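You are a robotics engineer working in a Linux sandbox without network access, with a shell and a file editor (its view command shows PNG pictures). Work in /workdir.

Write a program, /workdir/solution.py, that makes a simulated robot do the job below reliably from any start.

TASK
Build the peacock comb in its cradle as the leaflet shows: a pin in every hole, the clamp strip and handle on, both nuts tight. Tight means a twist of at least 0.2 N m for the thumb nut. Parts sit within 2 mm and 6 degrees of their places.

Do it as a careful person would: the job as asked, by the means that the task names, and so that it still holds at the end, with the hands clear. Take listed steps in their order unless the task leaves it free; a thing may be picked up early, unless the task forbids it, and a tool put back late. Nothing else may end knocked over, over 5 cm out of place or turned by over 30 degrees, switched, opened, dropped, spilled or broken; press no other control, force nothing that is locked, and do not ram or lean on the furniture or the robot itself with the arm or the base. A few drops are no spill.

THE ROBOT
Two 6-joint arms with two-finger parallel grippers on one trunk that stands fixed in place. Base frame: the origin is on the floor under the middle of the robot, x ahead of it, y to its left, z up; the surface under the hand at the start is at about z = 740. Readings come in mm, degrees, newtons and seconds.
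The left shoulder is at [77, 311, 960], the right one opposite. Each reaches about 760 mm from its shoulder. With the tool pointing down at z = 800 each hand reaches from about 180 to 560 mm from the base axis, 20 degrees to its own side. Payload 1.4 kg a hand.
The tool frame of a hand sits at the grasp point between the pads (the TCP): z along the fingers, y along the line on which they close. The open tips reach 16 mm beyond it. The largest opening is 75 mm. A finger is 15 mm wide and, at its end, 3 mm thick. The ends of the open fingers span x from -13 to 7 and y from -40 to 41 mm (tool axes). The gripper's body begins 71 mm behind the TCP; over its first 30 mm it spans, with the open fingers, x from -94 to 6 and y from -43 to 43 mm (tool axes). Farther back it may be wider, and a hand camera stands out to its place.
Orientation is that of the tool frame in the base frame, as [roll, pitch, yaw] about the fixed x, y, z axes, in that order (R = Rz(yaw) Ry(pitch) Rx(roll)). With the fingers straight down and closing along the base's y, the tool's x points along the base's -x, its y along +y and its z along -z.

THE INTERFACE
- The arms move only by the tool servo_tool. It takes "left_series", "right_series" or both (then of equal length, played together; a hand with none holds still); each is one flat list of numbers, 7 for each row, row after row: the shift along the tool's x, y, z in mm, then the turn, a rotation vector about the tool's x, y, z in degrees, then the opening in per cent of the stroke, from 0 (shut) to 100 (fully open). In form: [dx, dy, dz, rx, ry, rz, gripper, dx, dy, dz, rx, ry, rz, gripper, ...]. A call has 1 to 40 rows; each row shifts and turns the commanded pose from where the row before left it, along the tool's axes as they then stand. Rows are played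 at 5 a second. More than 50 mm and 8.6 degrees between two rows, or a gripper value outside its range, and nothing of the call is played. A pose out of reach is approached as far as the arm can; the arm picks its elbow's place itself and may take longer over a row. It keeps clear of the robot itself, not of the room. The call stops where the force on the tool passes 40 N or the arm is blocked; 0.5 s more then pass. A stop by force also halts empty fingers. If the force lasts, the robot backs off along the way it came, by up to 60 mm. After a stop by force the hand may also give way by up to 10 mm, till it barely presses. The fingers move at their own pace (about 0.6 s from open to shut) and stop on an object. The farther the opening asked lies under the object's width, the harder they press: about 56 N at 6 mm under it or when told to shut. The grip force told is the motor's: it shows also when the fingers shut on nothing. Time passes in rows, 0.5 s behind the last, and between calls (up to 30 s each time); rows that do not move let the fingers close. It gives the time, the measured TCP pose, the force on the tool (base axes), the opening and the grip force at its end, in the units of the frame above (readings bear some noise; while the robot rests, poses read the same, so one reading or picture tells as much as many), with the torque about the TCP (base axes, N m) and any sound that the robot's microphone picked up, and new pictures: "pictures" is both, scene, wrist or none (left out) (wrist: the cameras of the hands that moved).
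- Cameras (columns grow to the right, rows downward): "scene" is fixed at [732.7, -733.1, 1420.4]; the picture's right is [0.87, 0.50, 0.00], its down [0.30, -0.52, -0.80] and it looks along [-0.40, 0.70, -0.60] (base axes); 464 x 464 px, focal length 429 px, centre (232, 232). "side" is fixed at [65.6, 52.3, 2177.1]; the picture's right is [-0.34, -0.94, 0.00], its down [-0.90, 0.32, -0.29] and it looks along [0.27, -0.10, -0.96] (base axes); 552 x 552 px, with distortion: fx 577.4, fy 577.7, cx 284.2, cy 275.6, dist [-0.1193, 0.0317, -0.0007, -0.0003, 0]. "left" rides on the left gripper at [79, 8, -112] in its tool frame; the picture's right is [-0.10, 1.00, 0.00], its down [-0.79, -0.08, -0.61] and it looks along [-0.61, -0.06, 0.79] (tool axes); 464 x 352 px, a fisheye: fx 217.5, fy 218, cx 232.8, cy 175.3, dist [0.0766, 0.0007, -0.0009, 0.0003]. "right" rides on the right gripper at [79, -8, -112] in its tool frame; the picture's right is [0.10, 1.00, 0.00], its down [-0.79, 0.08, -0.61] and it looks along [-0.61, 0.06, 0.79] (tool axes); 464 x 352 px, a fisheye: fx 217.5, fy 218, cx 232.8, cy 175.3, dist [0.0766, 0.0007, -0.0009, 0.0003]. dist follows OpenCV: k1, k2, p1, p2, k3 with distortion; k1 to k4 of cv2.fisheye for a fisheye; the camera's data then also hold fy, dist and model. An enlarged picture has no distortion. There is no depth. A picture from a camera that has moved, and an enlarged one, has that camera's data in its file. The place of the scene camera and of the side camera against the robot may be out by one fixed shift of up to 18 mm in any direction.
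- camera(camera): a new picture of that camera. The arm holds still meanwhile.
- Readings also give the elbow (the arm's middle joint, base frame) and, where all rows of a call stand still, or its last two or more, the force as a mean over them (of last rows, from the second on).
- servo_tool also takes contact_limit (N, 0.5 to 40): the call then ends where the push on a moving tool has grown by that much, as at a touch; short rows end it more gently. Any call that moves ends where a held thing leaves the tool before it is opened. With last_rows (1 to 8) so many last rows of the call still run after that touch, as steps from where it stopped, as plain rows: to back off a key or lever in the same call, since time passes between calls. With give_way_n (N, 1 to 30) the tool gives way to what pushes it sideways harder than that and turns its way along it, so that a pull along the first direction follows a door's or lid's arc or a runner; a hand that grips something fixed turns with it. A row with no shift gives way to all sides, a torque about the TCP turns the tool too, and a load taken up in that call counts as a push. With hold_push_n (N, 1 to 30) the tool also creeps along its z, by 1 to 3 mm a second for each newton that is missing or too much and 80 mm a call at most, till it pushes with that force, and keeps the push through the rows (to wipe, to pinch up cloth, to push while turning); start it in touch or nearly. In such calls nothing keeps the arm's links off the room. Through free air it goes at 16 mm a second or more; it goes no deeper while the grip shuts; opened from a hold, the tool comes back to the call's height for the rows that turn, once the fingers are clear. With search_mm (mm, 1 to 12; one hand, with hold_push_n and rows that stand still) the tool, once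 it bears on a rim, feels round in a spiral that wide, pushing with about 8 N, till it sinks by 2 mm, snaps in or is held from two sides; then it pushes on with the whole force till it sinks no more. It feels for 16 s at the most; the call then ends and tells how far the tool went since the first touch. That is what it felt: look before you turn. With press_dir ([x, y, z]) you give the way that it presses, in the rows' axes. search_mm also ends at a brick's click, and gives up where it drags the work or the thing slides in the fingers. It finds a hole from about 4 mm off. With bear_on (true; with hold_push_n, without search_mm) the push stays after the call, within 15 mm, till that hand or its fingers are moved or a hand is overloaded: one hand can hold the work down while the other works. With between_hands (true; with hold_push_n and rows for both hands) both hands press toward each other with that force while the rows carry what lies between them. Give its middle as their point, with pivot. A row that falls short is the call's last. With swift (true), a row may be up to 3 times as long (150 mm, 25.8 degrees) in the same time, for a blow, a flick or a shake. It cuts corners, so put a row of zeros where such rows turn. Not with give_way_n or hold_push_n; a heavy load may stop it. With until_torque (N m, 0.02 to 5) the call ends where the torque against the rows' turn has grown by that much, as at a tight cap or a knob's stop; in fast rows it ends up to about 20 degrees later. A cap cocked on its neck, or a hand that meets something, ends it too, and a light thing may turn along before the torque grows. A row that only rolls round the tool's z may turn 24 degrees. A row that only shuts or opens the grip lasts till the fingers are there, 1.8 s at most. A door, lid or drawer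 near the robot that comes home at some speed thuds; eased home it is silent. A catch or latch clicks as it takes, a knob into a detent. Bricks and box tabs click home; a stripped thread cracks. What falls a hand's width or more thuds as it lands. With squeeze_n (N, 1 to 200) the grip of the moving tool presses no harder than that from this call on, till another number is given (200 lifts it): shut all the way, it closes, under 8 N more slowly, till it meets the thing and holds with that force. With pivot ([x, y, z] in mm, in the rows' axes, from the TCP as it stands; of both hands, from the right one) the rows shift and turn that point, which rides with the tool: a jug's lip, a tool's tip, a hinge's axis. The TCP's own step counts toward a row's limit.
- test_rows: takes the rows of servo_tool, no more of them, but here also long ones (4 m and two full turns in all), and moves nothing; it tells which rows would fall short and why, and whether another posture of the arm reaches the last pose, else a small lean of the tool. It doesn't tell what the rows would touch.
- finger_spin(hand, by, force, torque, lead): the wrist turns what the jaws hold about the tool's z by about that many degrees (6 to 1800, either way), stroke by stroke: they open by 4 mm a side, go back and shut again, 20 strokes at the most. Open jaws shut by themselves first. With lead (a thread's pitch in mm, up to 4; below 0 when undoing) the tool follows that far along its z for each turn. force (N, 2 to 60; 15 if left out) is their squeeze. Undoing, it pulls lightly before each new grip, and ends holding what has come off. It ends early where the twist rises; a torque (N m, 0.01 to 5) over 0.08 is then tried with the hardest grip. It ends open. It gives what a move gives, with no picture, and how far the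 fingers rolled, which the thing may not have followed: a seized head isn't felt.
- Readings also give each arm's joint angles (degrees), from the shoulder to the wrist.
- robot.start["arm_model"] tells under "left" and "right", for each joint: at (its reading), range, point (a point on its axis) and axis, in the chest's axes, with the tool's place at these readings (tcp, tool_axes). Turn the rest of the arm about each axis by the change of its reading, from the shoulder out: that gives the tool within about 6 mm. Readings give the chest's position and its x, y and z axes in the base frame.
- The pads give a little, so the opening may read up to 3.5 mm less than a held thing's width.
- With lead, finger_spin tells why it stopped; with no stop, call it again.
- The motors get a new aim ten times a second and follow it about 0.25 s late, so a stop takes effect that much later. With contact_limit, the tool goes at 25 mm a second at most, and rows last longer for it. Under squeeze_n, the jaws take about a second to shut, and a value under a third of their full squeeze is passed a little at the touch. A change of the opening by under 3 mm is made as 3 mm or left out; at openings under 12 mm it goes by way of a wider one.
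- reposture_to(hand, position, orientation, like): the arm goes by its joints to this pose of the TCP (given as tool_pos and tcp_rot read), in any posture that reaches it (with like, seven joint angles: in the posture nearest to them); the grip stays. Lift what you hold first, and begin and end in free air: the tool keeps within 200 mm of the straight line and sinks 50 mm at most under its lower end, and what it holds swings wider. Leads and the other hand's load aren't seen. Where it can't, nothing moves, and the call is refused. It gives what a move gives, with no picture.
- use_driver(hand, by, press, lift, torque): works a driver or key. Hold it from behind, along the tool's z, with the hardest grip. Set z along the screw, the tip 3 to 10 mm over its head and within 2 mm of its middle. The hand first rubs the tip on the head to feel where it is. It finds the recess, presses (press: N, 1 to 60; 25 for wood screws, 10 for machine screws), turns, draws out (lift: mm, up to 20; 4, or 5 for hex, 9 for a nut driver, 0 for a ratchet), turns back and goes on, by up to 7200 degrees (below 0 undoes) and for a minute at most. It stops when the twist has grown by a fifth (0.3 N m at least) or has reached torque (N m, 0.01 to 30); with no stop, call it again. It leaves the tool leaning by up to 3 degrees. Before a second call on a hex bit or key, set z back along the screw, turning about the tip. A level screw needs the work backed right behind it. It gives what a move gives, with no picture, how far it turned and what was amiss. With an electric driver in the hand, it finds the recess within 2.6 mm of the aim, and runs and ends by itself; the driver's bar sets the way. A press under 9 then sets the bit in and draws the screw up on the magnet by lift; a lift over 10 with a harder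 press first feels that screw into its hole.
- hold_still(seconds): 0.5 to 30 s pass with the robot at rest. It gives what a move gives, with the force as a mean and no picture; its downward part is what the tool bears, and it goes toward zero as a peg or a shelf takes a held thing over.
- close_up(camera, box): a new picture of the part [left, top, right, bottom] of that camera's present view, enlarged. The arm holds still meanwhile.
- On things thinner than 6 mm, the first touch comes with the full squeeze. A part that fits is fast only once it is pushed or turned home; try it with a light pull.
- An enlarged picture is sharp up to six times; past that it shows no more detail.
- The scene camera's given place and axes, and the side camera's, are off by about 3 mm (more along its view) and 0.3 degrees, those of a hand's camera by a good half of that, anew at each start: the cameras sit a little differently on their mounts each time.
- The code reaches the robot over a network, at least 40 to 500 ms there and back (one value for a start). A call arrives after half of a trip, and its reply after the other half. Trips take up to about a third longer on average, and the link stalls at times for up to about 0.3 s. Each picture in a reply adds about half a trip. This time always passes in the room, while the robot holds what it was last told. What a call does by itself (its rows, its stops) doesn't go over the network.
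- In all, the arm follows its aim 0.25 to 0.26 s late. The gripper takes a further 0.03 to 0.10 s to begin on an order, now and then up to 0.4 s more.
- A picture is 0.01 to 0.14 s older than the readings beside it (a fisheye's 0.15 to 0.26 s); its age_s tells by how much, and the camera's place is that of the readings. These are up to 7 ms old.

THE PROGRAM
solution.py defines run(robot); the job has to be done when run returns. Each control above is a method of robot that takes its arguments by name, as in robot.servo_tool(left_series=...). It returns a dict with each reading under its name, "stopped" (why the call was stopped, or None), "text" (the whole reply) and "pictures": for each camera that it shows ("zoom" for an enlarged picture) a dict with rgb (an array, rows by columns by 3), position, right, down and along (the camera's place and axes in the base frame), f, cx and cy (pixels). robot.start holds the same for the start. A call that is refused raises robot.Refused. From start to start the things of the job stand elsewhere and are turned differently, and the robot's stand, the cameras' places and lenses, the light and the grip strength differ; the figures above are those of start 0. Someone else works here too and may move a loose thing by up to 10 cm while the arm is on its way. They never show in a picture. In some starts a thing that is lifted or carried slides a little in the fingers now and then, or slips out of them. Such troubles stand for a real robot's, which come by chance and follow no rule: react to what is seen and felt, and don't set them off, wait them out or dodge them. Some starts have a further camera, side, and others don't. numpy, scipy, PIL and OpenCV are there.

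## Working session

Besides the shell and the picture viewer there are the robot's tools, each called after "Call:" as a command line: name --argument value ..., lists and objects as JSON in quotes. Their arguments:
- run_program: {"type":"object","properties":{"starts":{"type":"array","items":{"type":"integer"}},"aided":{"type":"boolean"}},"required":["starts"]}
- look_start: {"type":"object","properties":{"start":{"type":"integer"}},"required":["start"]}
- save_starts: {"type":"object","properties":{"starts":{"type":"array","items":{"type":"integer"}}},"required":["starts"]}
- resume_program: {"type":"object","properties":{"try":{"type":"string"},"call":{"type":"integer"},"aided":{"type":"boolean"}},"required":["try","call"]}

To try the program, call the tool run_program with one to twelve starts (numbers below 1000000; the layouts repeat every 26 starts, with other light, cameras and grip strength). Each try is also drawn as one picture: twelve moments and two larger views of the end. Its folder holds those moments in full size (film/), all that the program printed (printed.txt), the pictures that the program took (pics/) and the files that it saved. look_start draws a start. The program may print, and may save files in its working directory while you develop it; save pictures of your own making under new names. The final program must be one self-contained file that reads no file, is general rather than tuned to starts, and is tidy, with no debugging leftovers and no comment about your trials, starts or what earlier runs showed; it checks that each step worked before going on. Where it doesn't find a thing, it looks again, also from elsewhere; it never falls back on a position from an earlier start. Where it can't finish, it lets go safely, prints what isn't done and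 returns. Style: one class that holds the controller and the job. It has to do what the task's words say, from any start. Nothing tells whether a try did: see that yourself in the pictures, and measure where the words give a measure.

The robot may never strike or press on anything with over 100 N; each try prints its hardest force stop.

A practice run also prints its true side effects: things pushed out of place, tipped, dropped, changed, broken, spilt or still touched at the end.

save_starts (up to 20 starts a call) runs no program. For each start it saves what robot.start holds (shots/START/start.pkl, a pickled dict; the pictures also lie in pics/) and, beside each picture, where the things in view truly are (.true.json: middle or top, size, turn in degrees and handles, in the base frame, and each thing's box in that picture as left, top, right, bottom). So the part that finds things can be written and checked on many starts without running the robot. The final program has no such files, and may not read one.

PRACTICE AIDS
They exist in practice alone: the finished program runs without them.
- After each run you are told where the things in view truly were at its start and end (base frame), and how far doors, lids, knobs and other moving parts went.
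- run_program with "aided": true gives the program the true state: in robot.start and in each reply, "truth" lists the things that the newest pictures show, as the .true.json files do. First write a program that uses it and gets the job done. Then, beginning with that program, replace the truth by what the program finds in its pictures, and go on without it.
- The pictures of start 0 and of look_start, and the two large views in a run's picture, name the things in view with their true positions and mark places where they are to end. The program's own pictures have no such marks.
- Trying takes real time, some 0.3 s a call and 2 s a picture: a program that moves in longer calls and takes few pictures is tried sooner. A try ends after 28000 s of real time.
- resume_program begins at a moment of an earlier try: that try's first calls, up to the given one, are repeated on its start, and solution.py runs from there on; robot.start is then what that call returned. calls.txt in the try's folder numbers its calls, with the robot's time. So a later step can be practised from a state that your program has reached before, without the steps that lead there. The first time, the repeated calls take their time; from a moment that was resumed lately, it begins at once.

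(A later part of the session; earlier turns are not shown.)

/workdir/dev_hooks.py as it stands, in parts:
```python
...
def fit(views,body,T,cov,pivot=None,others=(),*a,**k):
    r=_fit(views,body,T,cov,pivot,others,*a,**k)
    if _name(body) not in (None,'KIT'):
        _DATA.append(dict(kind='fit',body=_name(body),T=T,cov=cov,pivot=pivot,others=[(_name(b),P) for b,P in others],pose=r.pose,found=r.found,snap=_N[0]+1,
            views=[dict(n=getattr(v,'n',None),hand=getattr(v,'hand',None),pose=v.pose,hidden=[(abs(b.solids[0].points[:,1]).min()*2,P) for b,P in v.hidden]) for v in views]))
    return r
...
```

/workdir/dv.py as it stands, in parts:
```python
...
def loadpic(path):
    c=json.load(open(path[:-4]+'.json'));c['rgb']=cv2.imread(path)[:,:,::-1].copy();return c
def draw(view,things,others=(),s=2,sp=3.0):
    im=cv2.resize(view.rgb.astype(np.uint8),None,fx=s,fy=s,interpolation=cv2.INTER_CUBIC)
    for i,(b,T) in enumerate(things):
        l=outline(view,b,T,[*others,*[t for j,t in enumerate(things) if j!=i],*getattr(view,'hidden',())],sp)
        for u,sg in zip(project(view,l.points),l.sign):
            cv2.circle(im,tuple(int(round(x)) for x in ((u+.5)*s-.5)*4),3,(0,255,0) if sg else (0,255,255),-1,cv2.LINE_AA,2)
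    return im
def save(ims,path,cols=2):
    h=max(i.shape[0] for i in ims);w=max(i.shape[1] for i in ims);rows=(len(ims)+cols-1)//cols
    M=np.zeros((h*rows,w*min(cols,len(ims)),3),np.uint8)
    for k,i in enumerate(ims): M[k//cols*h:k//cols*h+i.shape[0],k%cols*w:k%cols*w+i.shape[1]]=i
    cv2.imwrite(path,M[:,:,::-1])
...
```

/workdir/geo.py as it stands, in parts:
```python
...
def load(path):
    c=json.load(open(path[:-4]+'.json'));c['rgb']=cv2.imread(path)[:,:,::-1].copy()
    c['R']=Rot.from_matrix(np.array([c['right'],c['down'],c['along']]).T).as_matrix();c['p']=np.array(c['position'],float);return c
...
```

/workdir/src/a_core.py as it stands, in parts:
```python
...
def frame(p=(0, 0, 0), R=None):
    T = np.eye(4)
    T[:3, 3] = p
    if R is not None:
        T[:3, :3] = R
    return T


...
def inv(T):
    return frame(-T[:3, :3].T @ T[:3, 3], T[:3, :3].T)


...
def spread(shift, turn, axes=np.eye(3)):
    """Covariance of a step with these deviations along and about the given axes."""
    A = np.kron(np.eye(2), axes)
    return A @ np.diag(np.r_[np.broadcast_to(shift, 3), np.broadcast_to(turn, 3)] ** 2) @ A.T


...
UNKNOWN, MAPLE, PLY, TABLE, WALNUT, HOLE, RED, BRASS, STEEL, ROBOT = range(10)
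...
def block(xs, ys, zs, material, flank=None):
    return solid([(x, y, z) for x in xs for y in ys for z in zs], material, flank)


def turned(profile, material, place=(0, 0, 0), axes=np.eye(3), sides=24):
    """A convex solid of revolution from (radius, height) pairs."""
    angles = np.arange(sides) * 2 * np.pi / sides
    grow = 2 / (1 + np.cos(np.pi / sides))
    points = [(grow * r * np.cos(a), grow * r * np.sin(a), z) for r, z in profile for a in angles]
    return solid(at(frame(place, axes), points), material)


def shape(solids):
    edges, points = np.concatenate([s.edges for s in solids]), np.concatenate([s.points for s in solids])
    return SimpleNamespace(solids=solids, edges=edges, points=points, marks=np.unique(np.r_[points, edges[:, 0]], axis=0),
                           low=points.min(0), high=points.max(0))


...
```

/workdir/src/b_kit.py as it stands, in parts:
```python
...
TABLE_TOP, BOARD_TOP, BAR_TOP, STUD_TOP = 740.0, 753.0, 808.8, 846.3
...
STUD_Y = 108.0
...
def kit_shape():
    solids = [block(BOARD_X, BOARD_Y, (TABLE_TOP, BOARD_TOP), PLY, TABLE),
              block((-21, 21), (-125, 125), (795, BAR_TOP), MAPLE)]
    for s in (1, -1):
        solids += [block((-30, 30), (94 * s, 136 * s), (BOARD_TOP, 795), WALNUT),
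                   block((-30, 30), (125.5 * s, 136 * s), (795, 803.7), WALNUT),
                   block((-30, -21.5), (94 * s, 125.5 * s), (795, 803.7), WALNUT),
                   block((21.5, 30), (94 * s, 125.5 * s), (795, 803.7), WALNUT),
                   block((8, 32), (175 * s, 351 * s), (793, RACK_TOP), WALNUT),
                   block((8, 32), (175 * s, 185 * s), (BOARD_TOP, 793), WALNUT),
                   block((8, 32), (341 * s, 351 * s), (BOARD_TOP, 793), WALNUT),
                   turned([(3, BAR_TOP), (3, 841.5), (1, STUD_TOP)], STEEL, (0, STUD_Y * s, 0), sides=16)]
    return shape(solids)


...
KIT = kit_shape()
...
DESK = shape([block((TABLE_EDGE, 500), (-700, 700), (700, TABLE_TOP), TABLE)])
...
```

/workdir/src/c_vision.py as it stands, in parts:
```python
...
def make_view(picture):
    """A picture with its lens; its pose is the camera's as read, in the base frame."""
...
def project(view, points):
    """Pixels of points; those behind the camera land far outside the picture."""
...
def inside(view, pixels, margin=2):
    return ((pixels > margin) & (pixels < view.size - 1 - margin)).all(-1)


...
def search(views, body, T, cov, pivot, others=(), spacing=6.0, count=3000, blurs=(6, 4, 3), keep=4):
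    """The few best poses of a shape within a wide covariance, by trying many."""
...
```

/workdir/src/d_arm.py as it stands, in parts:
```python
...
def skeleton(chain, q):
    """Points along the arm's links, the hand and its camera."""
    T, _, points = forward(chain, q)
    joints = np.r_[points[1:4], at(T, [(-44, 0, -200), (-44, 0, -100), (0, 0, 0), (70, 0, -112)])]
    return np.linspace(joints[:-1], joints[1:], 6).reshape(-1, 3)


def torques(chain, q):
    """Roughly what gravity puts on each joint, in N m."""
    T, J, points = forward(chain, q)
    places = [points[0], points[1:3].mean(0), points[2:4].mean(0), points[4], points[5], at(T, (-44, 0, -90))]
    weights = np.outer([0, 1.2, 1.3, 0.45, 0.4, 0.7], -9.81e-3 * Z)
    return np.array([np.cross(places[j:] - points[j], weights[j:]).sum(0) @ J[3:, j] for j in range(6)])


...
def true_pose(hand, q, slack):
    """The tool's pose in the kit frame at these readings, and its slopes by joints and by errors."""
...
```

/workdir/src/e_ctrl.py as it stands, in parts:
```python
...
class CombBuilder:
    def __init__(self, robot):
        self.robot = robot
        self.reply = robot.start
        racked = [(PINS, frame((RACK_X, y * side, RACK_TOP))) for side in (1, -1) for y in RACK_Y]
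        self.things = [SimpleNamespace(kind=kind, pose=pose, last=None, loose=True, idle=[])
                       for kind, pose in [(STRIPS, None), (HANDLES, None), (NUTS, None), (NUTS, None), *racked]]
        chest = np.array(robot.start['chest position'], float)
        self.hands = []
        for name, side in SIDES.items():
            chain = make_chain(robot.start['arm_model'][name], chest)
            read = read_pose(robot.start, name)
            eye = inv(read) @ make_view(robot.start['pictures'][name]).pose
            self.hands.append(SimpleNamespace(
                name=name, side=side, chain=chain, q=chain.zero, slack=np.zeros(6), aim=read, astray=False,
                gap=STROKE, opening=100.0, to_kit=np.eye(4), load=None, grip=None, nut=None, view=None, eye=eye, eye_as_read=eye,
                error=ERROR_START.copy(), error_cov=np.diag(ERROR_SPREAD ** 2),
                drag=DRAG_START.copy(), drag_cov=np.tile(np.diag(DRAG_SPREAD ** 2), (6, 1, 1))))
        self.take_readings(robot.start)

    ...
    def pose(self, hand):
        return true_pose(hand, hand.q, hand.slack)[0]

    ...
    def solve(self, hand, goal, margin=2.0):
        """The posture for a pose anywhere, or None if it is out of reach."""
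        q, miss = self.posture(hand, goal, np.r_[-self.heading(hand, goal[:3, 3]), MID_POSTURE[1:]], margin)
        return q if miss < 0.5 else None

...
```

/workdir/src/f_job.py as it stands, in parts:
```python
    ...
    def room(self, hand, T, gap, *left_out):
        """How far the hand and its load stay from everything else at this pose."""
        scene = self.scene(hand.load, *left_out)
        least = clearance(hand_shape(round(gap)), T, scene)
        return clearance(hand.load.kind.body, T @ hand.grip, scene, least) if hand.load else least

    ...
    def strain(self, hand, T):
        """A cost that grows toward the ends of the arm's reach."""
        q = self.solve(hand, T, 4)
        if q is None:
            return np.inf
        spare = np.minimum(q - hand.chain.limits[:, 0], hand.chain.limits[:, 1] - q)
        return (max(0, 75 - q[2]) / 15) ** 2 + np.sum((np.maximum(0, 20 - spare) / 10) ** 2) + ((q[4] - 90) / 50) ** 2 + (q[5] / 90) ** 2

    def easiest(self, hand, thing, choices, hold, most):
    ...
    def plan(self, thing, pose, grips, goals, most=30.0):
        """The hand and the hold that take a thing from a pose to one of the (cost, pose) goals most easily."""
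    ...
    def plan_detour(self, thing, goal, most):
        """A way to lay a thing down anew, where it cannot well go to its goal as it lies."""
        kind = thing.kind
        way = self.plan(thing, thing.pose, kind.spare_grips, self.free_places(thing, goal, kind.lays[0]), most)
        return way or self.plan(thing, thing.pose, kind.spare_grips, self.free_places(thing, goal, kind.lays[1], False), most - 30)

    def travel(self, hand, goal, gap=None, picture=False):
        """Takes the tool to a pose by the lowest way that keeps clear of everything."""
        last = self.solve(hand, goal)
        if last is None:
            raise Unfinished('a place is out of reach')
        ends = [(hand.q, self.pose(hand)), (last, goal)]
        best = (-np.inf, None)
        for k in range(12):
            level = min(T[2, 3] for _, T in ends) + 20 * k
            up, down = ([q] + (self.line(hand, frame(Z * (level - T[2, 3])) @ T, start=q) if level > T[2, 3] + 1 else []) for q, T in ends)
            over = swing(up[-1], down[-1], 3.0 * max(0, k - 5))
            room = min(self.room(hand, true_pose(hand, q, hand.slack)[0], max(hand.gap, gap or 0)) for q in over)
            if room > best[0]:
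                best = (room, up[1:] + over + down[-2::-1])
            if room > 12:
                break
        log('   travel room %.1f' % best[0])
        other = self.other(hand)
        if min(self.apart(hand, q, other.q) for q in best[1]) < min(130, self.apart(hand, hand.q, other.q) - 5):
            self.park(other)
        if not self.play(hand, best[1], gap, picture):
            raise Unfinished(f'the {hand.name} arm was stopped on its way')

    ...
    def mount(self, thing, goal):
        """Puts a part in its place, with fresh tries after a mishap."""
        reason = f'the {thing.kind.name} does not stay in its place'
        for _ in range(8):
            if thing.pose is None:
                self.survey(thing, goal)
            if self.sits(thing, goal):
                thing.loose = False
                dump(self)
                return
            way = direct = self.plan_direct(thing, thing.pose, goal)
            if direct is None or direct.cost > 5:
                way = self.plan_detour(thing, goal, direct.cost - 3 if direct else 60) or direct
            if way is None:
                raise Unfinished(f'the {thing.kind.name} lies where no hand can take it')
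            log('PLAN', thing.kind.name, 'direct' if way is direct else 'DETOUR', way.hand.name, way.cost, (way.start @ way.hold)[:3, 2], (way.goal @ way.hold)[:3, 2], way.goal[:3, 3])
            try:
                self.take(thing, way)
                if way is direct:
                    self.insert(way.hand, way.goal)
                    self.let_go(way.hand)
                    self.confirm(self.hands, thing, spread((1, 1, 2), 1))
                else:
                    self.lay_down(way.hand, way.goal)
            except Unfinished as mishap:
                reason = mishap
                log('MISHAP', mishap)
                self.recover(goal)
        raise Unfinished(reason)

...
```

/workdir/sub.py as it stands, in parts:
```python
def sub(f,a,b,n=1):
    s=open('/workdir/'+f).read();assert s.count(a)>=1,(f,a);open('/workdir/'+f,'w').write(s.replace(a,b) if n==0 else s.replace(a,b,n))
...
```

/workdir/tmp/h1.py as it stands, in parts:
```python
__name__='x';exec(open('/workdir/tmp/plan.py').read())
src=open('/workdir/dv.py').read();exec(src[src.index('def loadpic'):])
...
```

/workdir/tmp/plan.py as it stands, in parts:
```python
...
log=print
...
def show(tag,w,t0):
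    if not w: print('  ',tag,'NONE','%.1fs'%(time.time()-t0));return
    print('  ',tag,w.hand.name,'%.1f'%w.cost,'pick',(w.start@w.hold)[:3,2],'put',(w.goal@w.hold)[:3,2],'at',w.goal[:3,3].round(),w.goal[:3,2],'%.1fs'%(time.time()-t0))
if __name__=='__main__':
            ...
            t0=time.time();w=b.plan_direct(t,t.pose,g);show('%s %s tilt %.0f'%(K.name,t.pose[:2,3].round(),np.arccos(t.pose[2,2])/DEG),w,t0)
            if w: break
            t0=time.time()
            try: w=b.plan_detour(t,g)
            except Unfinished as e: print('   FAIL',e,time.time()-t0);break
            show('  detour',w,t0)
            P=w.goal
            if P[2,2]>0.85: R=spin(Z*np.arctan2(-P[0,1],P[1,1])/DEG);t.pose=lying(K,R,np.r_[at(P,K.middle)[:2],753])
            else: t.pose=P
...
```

View /workdir/tmp/a.png

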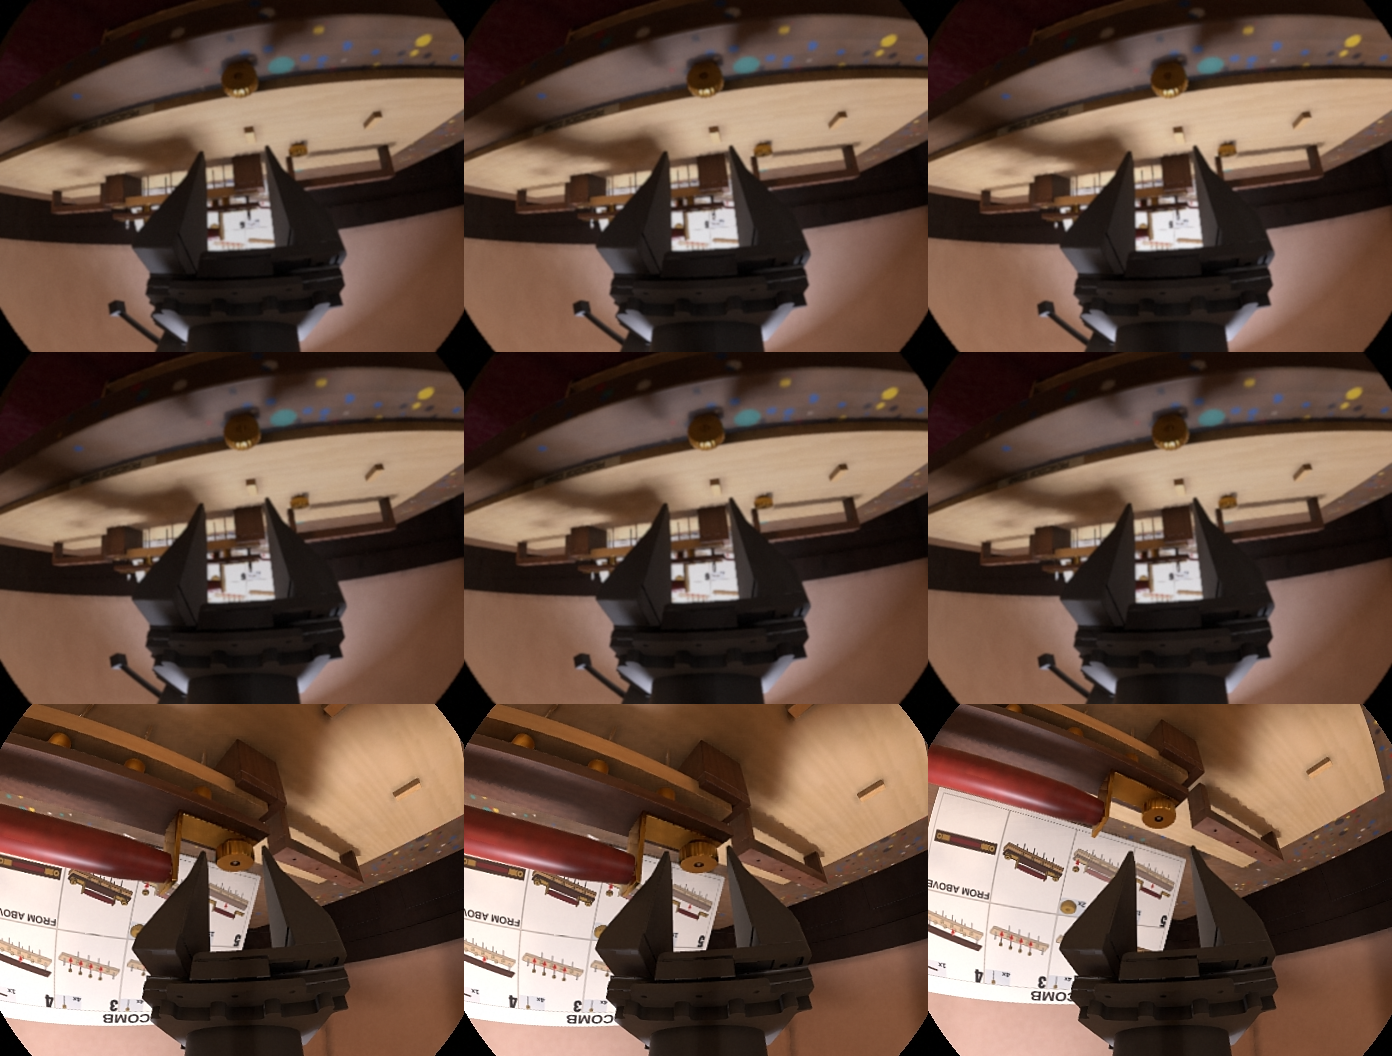

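```bash
cd /workdir; python3 - <<'E'
exec(open('/workdir/dv.py').read())
ims=[];vs=[]
for f,y0 in (('runs/025_start5/pics/421_left.png',None),('runs/025_start0/pics/759_left.png',-20),('runs/025_start0/pics/749_left.png',-20)):
    if y0 is None:
        for g in glob.glob('shots/5/pics/*true.json'):
            j=json.load(open(g))
            for t in (j if isinstance(j,list) else j['things']):
                if t['name']=='clamp strip': y0=t['centre'][1]-200
    v=make_view(loadpic(f));v.pose=frame((-511,-y0,0))@v.pose
    cov=spread(10,3);piv=v.pose[:3,3];oth=[(DESK,np.eye(4))]
    r=max((fit([v],KIT,np.eye(4),cov,piv,oth,guess=g) for g in search([v],KIT,np.eye(4),cov,piv,oth)),key=lambda r:r.support);v.pose=inv(r.pose)@v.pose
    print(f,r.found);vs.append(v)
    sk=shape([block((-105-15,-105+15),(200+y-3,200+y+3),(753,761),MAPLE) for y in (-70,70)])
    im=draw(v,[(sk,np.eye(4))],s=6,sp=1.5)
    for y in (130,270):
        u=project(v,np.array([[-105,y,761.]]))[0]*6
        if inside(v,u/6): ims.append(im[max(0,int(u[1])-150):int(u[1])+150,max(0,int(u[0])-200):int(u[0])+200])
save(ims,'tmp/a.png',3)
E
```

```text
runs/025_start5/pics/421_left.png 0.49133257012505555
runs/025_start0/pics/759_left.png 0.5703404742072367
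runs/025_start0/pics/749_left.png 0.5188847032610334
```

View /workdir/tmp/a.png

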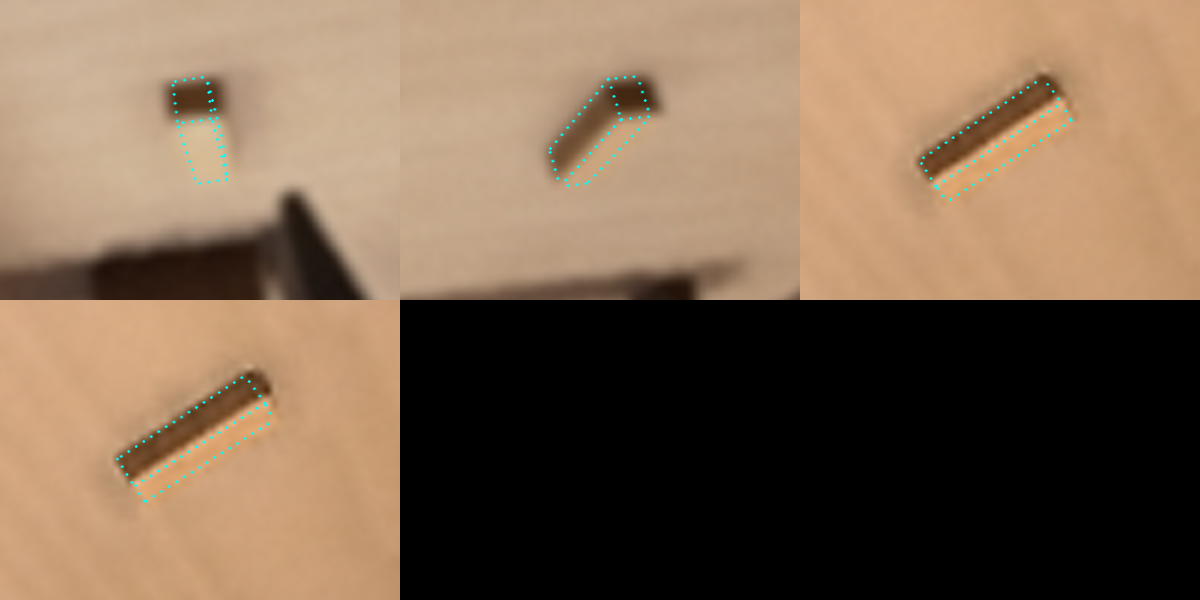

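```bash
cd /workdir; cp -r src old/src_026; cat sub.py; python3 - <<'E'
exec(open('sub.py').read())
sub('src/b_kit.py',"""                   turned([(3, BAR_TOP), (3, 841.5), (1, STUD_TOP)], STEEL, (0, STUD_Y * s, 0), sides=16)]
""","""                   block((-120, -90), (200 + 66 * s, 200 + 74 * s), (BOARD_TOP, 761), MAPLE),
                   turned([(3, BAR_TOP), (3, 841.5), (1, STUD_TOP)], STEEL, (0, STUD_Y * s, 0), sides=16)]
""")
sub('src/d_arm.py',"""def torques(chain, q):""",'''def trunk_room(chain, q):
    """How much nearer the arm may come to the trunk's beam and mast."""
    x, y, z = skeleton(chain, q)[5:].T
    return min(np.hypot(np.maximum(x - 110, 0), np.maximum(z - 900, 0)).min() - 88, np.hypot(x, y).min() - 185)


def torques(chain, q):''')
sub('src/d_arm.py',"(70, 0, -112)","(90, 0, -112)")
sub('src/f_job.py',"""        \"\"\"A cost that grows toward the ends of the arm's reach.\"\"\"
        q = self.solve(hand, T, 4)
        if q is None:
            return np.inf
        spare = np.minimum(q - hand.chain.limits[:, 0], hand.chain.limits[:, 1] - q)
        return (max(0, 75 - q[2]) / 15) ** 2 + np.sum((np.maximum(0, 20 - spare) / 10) ** 2) + ((q[4] - 90) / 50) ** 2 + (q[5] / 90) ** 2
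""","""        \"\"\"A cost that grows toward the ends of the arm's reach and where something has gone wrong.\"\"\"
        q = self.solve(hand, T, 4)
        if q is None or trunk_room(hand.chain, q) < 0:
            return np.inf
        spare = np.minimum(q - hand.chain.limits[:, 0], hand.chain.limits[:, 1] - q)
        costs = np.r_[max(0, 75 - q[2]) / 15, np.maximum(0, 20 - spare) / 10, (q[4] - 90) / 50, q[5] / 90]
        return costs @ costs + sum(2 * np.exp(-np.sum((q - bad) ** 2) / 20 ** 2) for bad in hand.troubles)
""")
sub('src/f_job.py',"""            room = min(self.room(hand, true_pose(hand, q, hand.slack)[0], max(hand.gap, gap or 0)) for q in over)
""","""            room = min(min(self.room(hand, true_pose(hand, q, hand.slack)[0], max(hand.gap, gap or 0)),
                           15 + trunk_room(hand.chain, q)) for q in over)
""")
sub('src/f_job.py',"""                log('MISHAP', mishap)
""","""                log('MISHAP', mishap)
                way.hand.troubles.append(way.hand.q)
""")
sub('src/e_ctrl.py',"eye=eye, eye_as_read=eye,\n","eye=eye, eye_as_read=eye,\n                troubles=[],\n")
sub('tmp/plan.py',"""            if w: break
""","""            if w and w.cost<=5: break
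            direct=w
""")
sub('tmp/plan.py',"b.plan_detour(t,g)","b.plan_detour(t,g,direct.cost-3 if direct else 60)")
sub('tmp/plan.py',"""            show('  detour',w,t0)
""","""            show('  detour',w,t0)
            if not w: break
""")
sub('tmp/plan.py',"""'at',w.goal""","""'x',(w.start@w.hold)[:3,0].round(1),(w.goal@w.hold)[:3,0].round(1),'at',w.goal""")
E
(python3 tmp/plan.py t 5 4 8 > tmp/p1.txt &  python3 tmp/plan.py ht 15 12 1 9 > tmp/p2.txt; wait); cat tmp/p1.txt tmp/p2.txt | cut -c1-220
```

```text
def sub(f,a,b,n=1):
    s=open('/workdir/'+f).read();assert s.count(a)>=1,(f,a);open('/workdir/'+f,'w').write(s.replace(a,b) if n==0 else s.replace(a,b,n))
def cut(f,a,b,new):
    s=open('/workdir/'+f).read();i=s.index(a);j=s.index(b,i) if b else len(s);open('/workdir/'+f,'w').write(s[:i]+new+s[j:])
START 5 -70.0
   thumb nut [-188.  133.] tilt 90 NONE 0.1s
     detour right 0.5 pick [ 0.03  0.   -1.  ] put [ 0.03  0.   -1.  ] x [-1.  0. -0.] [-1.  0. -0.] at [-96.  -0. 767.] [-1.  0.  0.] 13.6s
   thumb nut [-96.  -0.] tilt 90 NONE 0.1s
     detour right 2.2 pick [ 0.77 -0.   -0.64] put [ 0.26 -0.46 -0.85] x [-0.6  0.  -0.8] [ 0.4 -0.7  0.5] at [-106.    1.  755.] [ 0.07 -0.12  0.99] 14.2s
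   thumb nut [-105.    0.] tilt 0 left 0.3 pick [ 0.33 -0.33 -0.88] put [ 0.41 -0.23 -0.88] x [-0.6  0.6 -0.5] [-0.8  0.4 -0.5] at [  0. 108. 838.] [0. 0. 1.] 1.6s
   thumb nut [-42. 188.] tilt 0 right 1.5 pick [ 0.4   0.4  -0.83] put [ 0.54  0.14 -0.83] x [-0.6 -0.6 -0.6] [-0.8 -0.2 -0.6] at [   0. -108.  838.] [0. 0. 1.] 1.9s
START 4 -20.0
   thumb nut [-184.  -99.] tilt 53 left 8.9 pick [ 0.03 -0.2  -0.98] put [ 0.68 -0.39 -0.62] x [1.  0.2 0. ] [-0.5  0.3 -0.8] at [  0. 108. 838.] [0. 0. 1.] 0.4s
     detour right 2.1 pick [ 0.22  0.   -0.97] put [ 0.26 -0.46 -0.85] x [-1.   0.  -0.2] [ 0.4 -0.7  0.5] at [-106.  -89.  755.] [ 0.07 -0.12  0.99] 11.8s
   thumb nut [-105.  -90.] tilt 0 left 0.3 pick [ 0.33 -0.33 -0.88] put [ 0.41 -0.23 -0.88] x [-0.6  0.6 -0.5] [-0.8  0.4 -0.5] at [  0. 108. 838.] [0. 0. 1.] 1.5s
   thumb nut [ -45. -105.] tilt 0 right 1.3 pick [ 0.56  0.   -0.83] put [ 0.54  0.14 -0.83] x [-0.8  0.  -0.6] [-0.8 -0.2 -0.6] at [   0. -108.  838.] [0. 0. 1.] 1.3s
START 8 30.0
   thumb nut [-185.  -22.] tilt 48 left 3.5 pick [ 0.35 -0.12 -0.93] put [ 0.45 -0.12 -0.88] x [0.9 0.2 0.3] [-0.9  0.2 -0.5] at [  0. 108. 838.] [0. 0. 1.] 0.3s
   thumb nut [-45. -59.] tilt 0 right 1.1 pick [ 0.54  0.14 -0.83] put [ 0.48  0.28 -0.83] x [-0.8 -0.2 -0.6] [-0.7 -0.4 -0.6] at [   0. -108.  838.] [0. 0. 1.] 1.5s
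START 15 30.0
   handle [-140. -300.] tilt nan right 2.7 pick [ 0.35  0.42 -0.84] put [ 0.22  0.5  -0.84] x [-0.1 -0.9 -0.5] [ 0.1 -0.9 -0.5] at [  0.   0. 829.] [0. 0. 1.] 1.2s
   thumb nut [-188.  -83.] tilt 90 NONE 0.1s
     detour left 0.5 pick [ 0.17  0.   -0.98] put [ 0.17  0.   -0.98] x [-1.   0.  -0.2] [-1.   0.  -0.2] at [-96.  -0. 767.] [-1.  0.  0.] 10.0s
   thumb nut [-96.  -0.] tilt 90 NONE 0.1s
     detour left 1.7 pick [ 0.77 -0.   -0.64] put [ 0.    0.53 -0.85] x [-0.6  0.  -0.8] [0.  0.8 0.5] at [-105.  179.  755.] [0.   0.14 0.99] 10.7s
   thumb nut [-105.  180.] tilt 0 left 0.0 pick [ 0.36 -0.1  -0.93] put [ 0.36 -0.1  -0.93] x [-0.9  0.2 -0.4] [-0.9  0.2 -0.4] at [  0. 108. 838.] [0. 0. 1.] 0.4s
   thumb nut [ -55. -142.] tilt 0 right 0.3 pick [ 0.32  0.19 -0.93] put [ 0.32  0.19 -0.93] x [-0.8 -0.5 -0.4] [-0.8 -0.5 -0.4] at [   0. -108.  838.] [0. 0. 1.] 0.9s
START 12 -70.0
   handle [-154.  -97.] tilt 0 right 2.2 pick [ 0.17  0.36 -0.92] put [ 0.25  0.31 -0.92] x [ 0.3 -0.9 -0.3] [ 0.1 -1.  -0.3] at [  0.   0. 829.] [0. 0. 1.] 1.0s
   thumb nut [-190.  148.] tilt 20 NONE 0.4s
     detour left 0.7 pick [ 0.21  0.   -0.98] put [-0.14  0.   -0.99] x [-1.   0.  -0.2] [-1.   0.   0.1] at [-105.  180.  754.] [0. 0. 1.] 13.5s
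   thumb nut [-105.  180.] tilt 0 left 0.3 pick [ 0.41 -0.23 -0.88] put [ 0.41 -0.23 -0.88] x [-0.8  0.4 -0.5] [-0.8  0.4 -0.5] at [  0. 108. 838.] [0. 0. 1.] 1.5s
   thumb nut [ -62. -144.] tilt 0 right 0.0 pick [ 0.36  0.1  -0.93] put [ 0.36  0.1  -0.93] x [-0.9 -0.2 -0.4] [-0.9 -0.2 -0.4] at [   0. -108.  838.] [0. 0. 1.] 0.4s
START 1 -20.0
   handle [ -58. -411.] tilt 117 NONE 0.0s
     detour right 2.3 pick [ 0.02  0.12 -0.99] put [ 0.24 -0.   -0.97] x [-1.   0.1 -0. ] [ 0. -1.  0.] at [-139.  -90.  770.] [ 0.99 -0.   -0.1 ] 9.8s
   handle [-139.  -90.] tilt 96 NONE 0.0s
     detour right 6.3 pick [-0.27  0.26 -0.93] put [ 0.96 -0.07 -0.27] x [-0.1 -1.  -0.2] [-0.1 -1.  -0.1] at [-108.  -89.  755.] [ 0.1  -0.04  0.99] 9.2s
   handle [-105.  -90.] tilt 0 right 1.4 pick [ 0.36  0.3  -0.88] put [ 0.24  0.41 -0.88] x [-0.2 -0.9 -0.4] [ 0.1 -0.9 -0.4] at [  0.   0. 829.] [0. 0. 1.] 0.7s
   thumb nut [-175.  222.] tilt 0 left 0.2 pick [ 0.36 -0.1  -0.93] put [ 0.32 -0.19 -0.93] x [-0.9  0.2 -0.4] [-0.8  0.5 -0.4] at [  0. 108. 838.] [0. 0. 1.] 0.4s
   thumb nut [ -16. -183.] tilt 0 right 0.2 pick [ 0.36 -0.1  -0.93] put [ 0.36  0.1  -0.93] x [-0.9  0.2 -0.4] [-0.9 -0.2 -0.4] at [   0. -108.  838.] [0. 0. 1.] 0.4s
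START 9 80.0
   handle [ -66. -315.] tilt 0 right 4.0 pick [ 0.43  0.43 -0.79] put [ 0.46  0.41 -0.79] x [ 0.3 -0.9 -0.4] [ 0.2 -0.9 -0.4] at [  0.   0. 829.] [0. 0. 1.] 1.9s
   thumb nut [-194.   -1.] tilt 0 NONE 0.2s
     detour left 0.8 pick [ 0.14  0.   -0.99] put [ 0.14  0.   -0.99] x [-1.   0.  -0.1] [-1.   0.  -0.1] at [-105.  180.  754.] [0. 0. 1.] 8.4s
   thumb nut [-105.  180.] tilt 0 left 0.0 pick [ 0.37  0.   -0.93] put [ 0.36 -0.1  -0.93] x [-0.9  0.  -0.4] [-0.9  0.2 -0.4] at [  0. 108. 838.] [0. 0. 1.] 0.4s
   thumb nut [-175.  234.] tilt 0 left 1.7 pick [ 0.54 -0.14 -0.83] put [ 0.54 -0.14 -0.83] x [-0.8  0.2 -0.6] [-0.8  0.2 -0.6] at [   0. -108.  838.] [0. 0. 1.] 1.7s/workdir/tmp/plan.py:40: RuntimeWarning: invalid value encountered in arccos
  t0=time.time();w=b.plan_direct(t,t.pose,g);show('%s %s tilt %.0f'%(K.name,t.pose[:2,3].round(),np.arccos(t.pose[2,2])/DEG),w,t0)
```

```bash
cd /workdir; awk '/^#36[0-9] /,/^#378 /' runs/025_start0/dev.txt | sed -n 1,34p | cut -c1-200; grep STROKE runs/025_start0/dev.txt | cut -c1-150 | sed -n '1,3p;17,22p;36,60p'
```

```text
#361 l t702 rows 2 at [ -3.3 105.1 858.3] err [ 0.1 -0.2  0.6  0.1 -0.1 -0.1] dq [-0.5  0.   0.   0.  -1.1  0. ] F [-0.5, -0.8, -0.9] [0.02, -0.04, 0.02] gap 38.3 0.0
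#362 l t703 rows 0 at [ -3.3 105.5 858.1] err [ 0.   0.4 -0.2 -0.2  0.1  0. ] dq  F [-0.7, -0.8, 1.6] [0.06, -0.06, -0.01] gap 24.5 56.1
#363 l t707 rows 9 at [ -4.4 108.7 857.9] err [-0.1 -0.   0.1 -0.1 -0.   0.3] dq [ -2.6  -9.3  17.8 -23.3 -15.4 -47.4] F [3.8, -2.7, 1.1] [0.05, 0.1, 0.04] gap 24.5 55.9
#364 l t710 rows 9 at [ -2.7 111.8 857.6] err [-0.   0.2  0.1 -0.1  0.   0.2] dq [ -3.8   0.8  -1.3   1.6 -21.6 -44.4] F [-4.2, 0.7, 0.0] [0.03, -0.06, 0.07] gap 24.5 56.2
#365 l t713 rows 8 at [  0.4 112.7 857.7] err [0.3 0.2 0.4 0.2 0.2 0.1] dq [ -2.1   9.2 -17.2  22.3 -13.  -42.8] F [-4.3, 1.6, 0.1] [-0.05, -0.08, 0.07] gap 24.3 56.3
STROKE 129.89780188287318 [-0.03  0.    0.  ] z 837.2951714216297
#366 l t715 rows 0 at [  0.6 112.8 858. ] err [ 0.2  0.   0.2 -0.  -0.   0.1] dq  F [-0.2, 0.1, 0.4] [-0.02, 0.02, 0.02] gap 38.3 0.0
   look#367 l wide [ 0.11  0.43 -0.08 -0.02  0.04 -0.03] found 0.66 n 517 
#367 l t722 rows 26 at [ -4.1 105.  857.6] err [-0.6 -0.1  1.  -0.3 -0.  -0.5] dq [  8.9  -0.7   1.6  -1.4  50.9 133.9] F [-4.7, 2.3, 0.3] [-0.05, -0.04, -0.03] gap 38.3 0.0
   look#368 l zoom [ 0.23 -0.15  0.11  0.   -0.08 -0.03] found 0.65 n 68 
   measure thumb nut [  0.01 107.77 836.85] [-0.  0.  1.] moved [ 0.04 -0.25 -0.09 -0.01 -0.2   0.  ] found 0.57 n 225 1
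   snap 87 thumb nut
#369 l t725 rows 0 at [ -3.5 104.7 858. ] err [ 0.5 -0.2  0.4  0.1  0.2  0.4] dq  F [-1.9, 3.0, -0.6] [-0.12, 0.0, -0.13] gap 24.7 56.4
#370 l t728 rows 9 at [ -4.5 108.8 858. ] err [-0.   0.8  0.2 -0.  -0.   0.5] dq [ -2.7  -9.9  18.9 -24.5 -15.8 -47.6] F [2.2, -1.6, -0.9] [-0.07, -0.02, 0.05] gap 24.7 55.9
#371 l t731 rows 9 at [ -2.9 111.8 857.8] err [0.  0.8 0.3 0.  0.1 0.3] dq [ -4.    0.6  -0.9   1.2 -22.4 -44.5] F [-3.4, 0.5, 0.3] [-0.11, 0.02, 0.05] gap 24.7 56.5
#372 l t734 rows 8 at [  0.3 112.9 857.8] err [0.3 0.8 0.6 0.1 0.2 0.2] dq [ -2.3   9.3 -17.4  22.6 -13.7 -43. ] F [-4.3, 2.0, 0.0] [-0.03, -0.13, 0.05] gap 24.7 55.9
STROKE 129.82818199273893 [-0.02 -0.02 -0.02] z 836.8908697849434
#373 l t737 rows 0 at [  0.4 112.9 857.9] err [ 0.1  0.1  0.1  0.  -0.   0.1] dq  F [0.9, 0.2, 0.0] [-0.01, 0.03, 0.0] gap 37.6 0.1
   look#374 l wide [-0.14  0.19 -0.25  0.01  0.07 -0.04] found 0.68 n 508 
#374 l t744 rows 26 at [ -3.4 103.9 857. ] err [ 0.1 -0.9  0.9  0.   0.2 -0.3] dq [  9.2  -0.    0.3  -0.4  51.7 134.4] F [-3.2, 2.7, -0.6] [-0.07, -0.02, -0.03] gap 37.6 0.0
   look#375 l zoom [ 0.23 -0.09  0.23 -0.01 -0.08 -0.01] found 0.60 n 71 
   measure thumb nut [  0.02 107.71 836.64] [-0.  0.  1.] moved [ 0.02 -0.05  0.11 -0.   -0.18  0.  ] found 0.47 n 225 1
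   snap 88 thumb nut
#376 l t746 rows 0 at [ -3.2 104.6 857.6] err [ 0.1  0.7  0.5  0.2 -0.1  0.2] dq  F [-1.8, 3.0, 1.1] [-0.15, -0.06, -0.08] gap 24.5 56.0
#377 l t750 rows 9 at [ -4.3 108.2 857.4] err [-0.1  0.3  0.1 -0.1 -0.1  0.4] dq [ -2.7 -10.2  19.4 -25.1 -15.8 -47.7] F [1.8, -1.0, 1.3] [-0.08, -0.01, 0.11] gap 24.5 56.5
#378 l t753 rows 9 at [ -2.9 111.3 857.5] err [-0.3  0.4  0.4 -0.1 -0.1  0.5] dq [ -4.1   0.5  -0.7   1.  -22.6 -44.4] F [-4.4, 0.7, -1.6] [0.0, 0.0, 0.1] gap 24.5 56.5
STROKE 129.62542924303656 [ 0.   -0.01  0.02] z 838.1154439164259
STROKE 129.8252749718427 [0.03 0.01 0.  ] z 837.885595366821
STROKE 129.87733042058844 [ 0.    0.   -0.03] z 837.5289101241844
STROKE 69.78990067464481 [ 0.   -0.02  0.   -0.01 -0.08  0.02  0.01] z 832.5814742887433
STROKE 129.74691201230718 [ 0.    0.03 -0.  ] z 837.7454729825308
STROKE 129.8323231030235 [0.03 0.03 0.01] z 837.4182896567655
STROKE 129.6106504052403 [-0.03 -0.03  0.01] z 837.1720466706352
STROKE 129.4990718969335 [ 0.    0.01 -0.02] z 836.8950673522008
STROKE 129.79617246017926 [-0.01 -0.01 -0.04] z 836.5713920437299
STROKE 57.71687372398634 [0.14 0.2  0.19 0.11 0.23 0.29] z 831.0649846265751
STROKE 26.992658023349424 [0.21 0.16 0.49] z 832.3151796762642
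```

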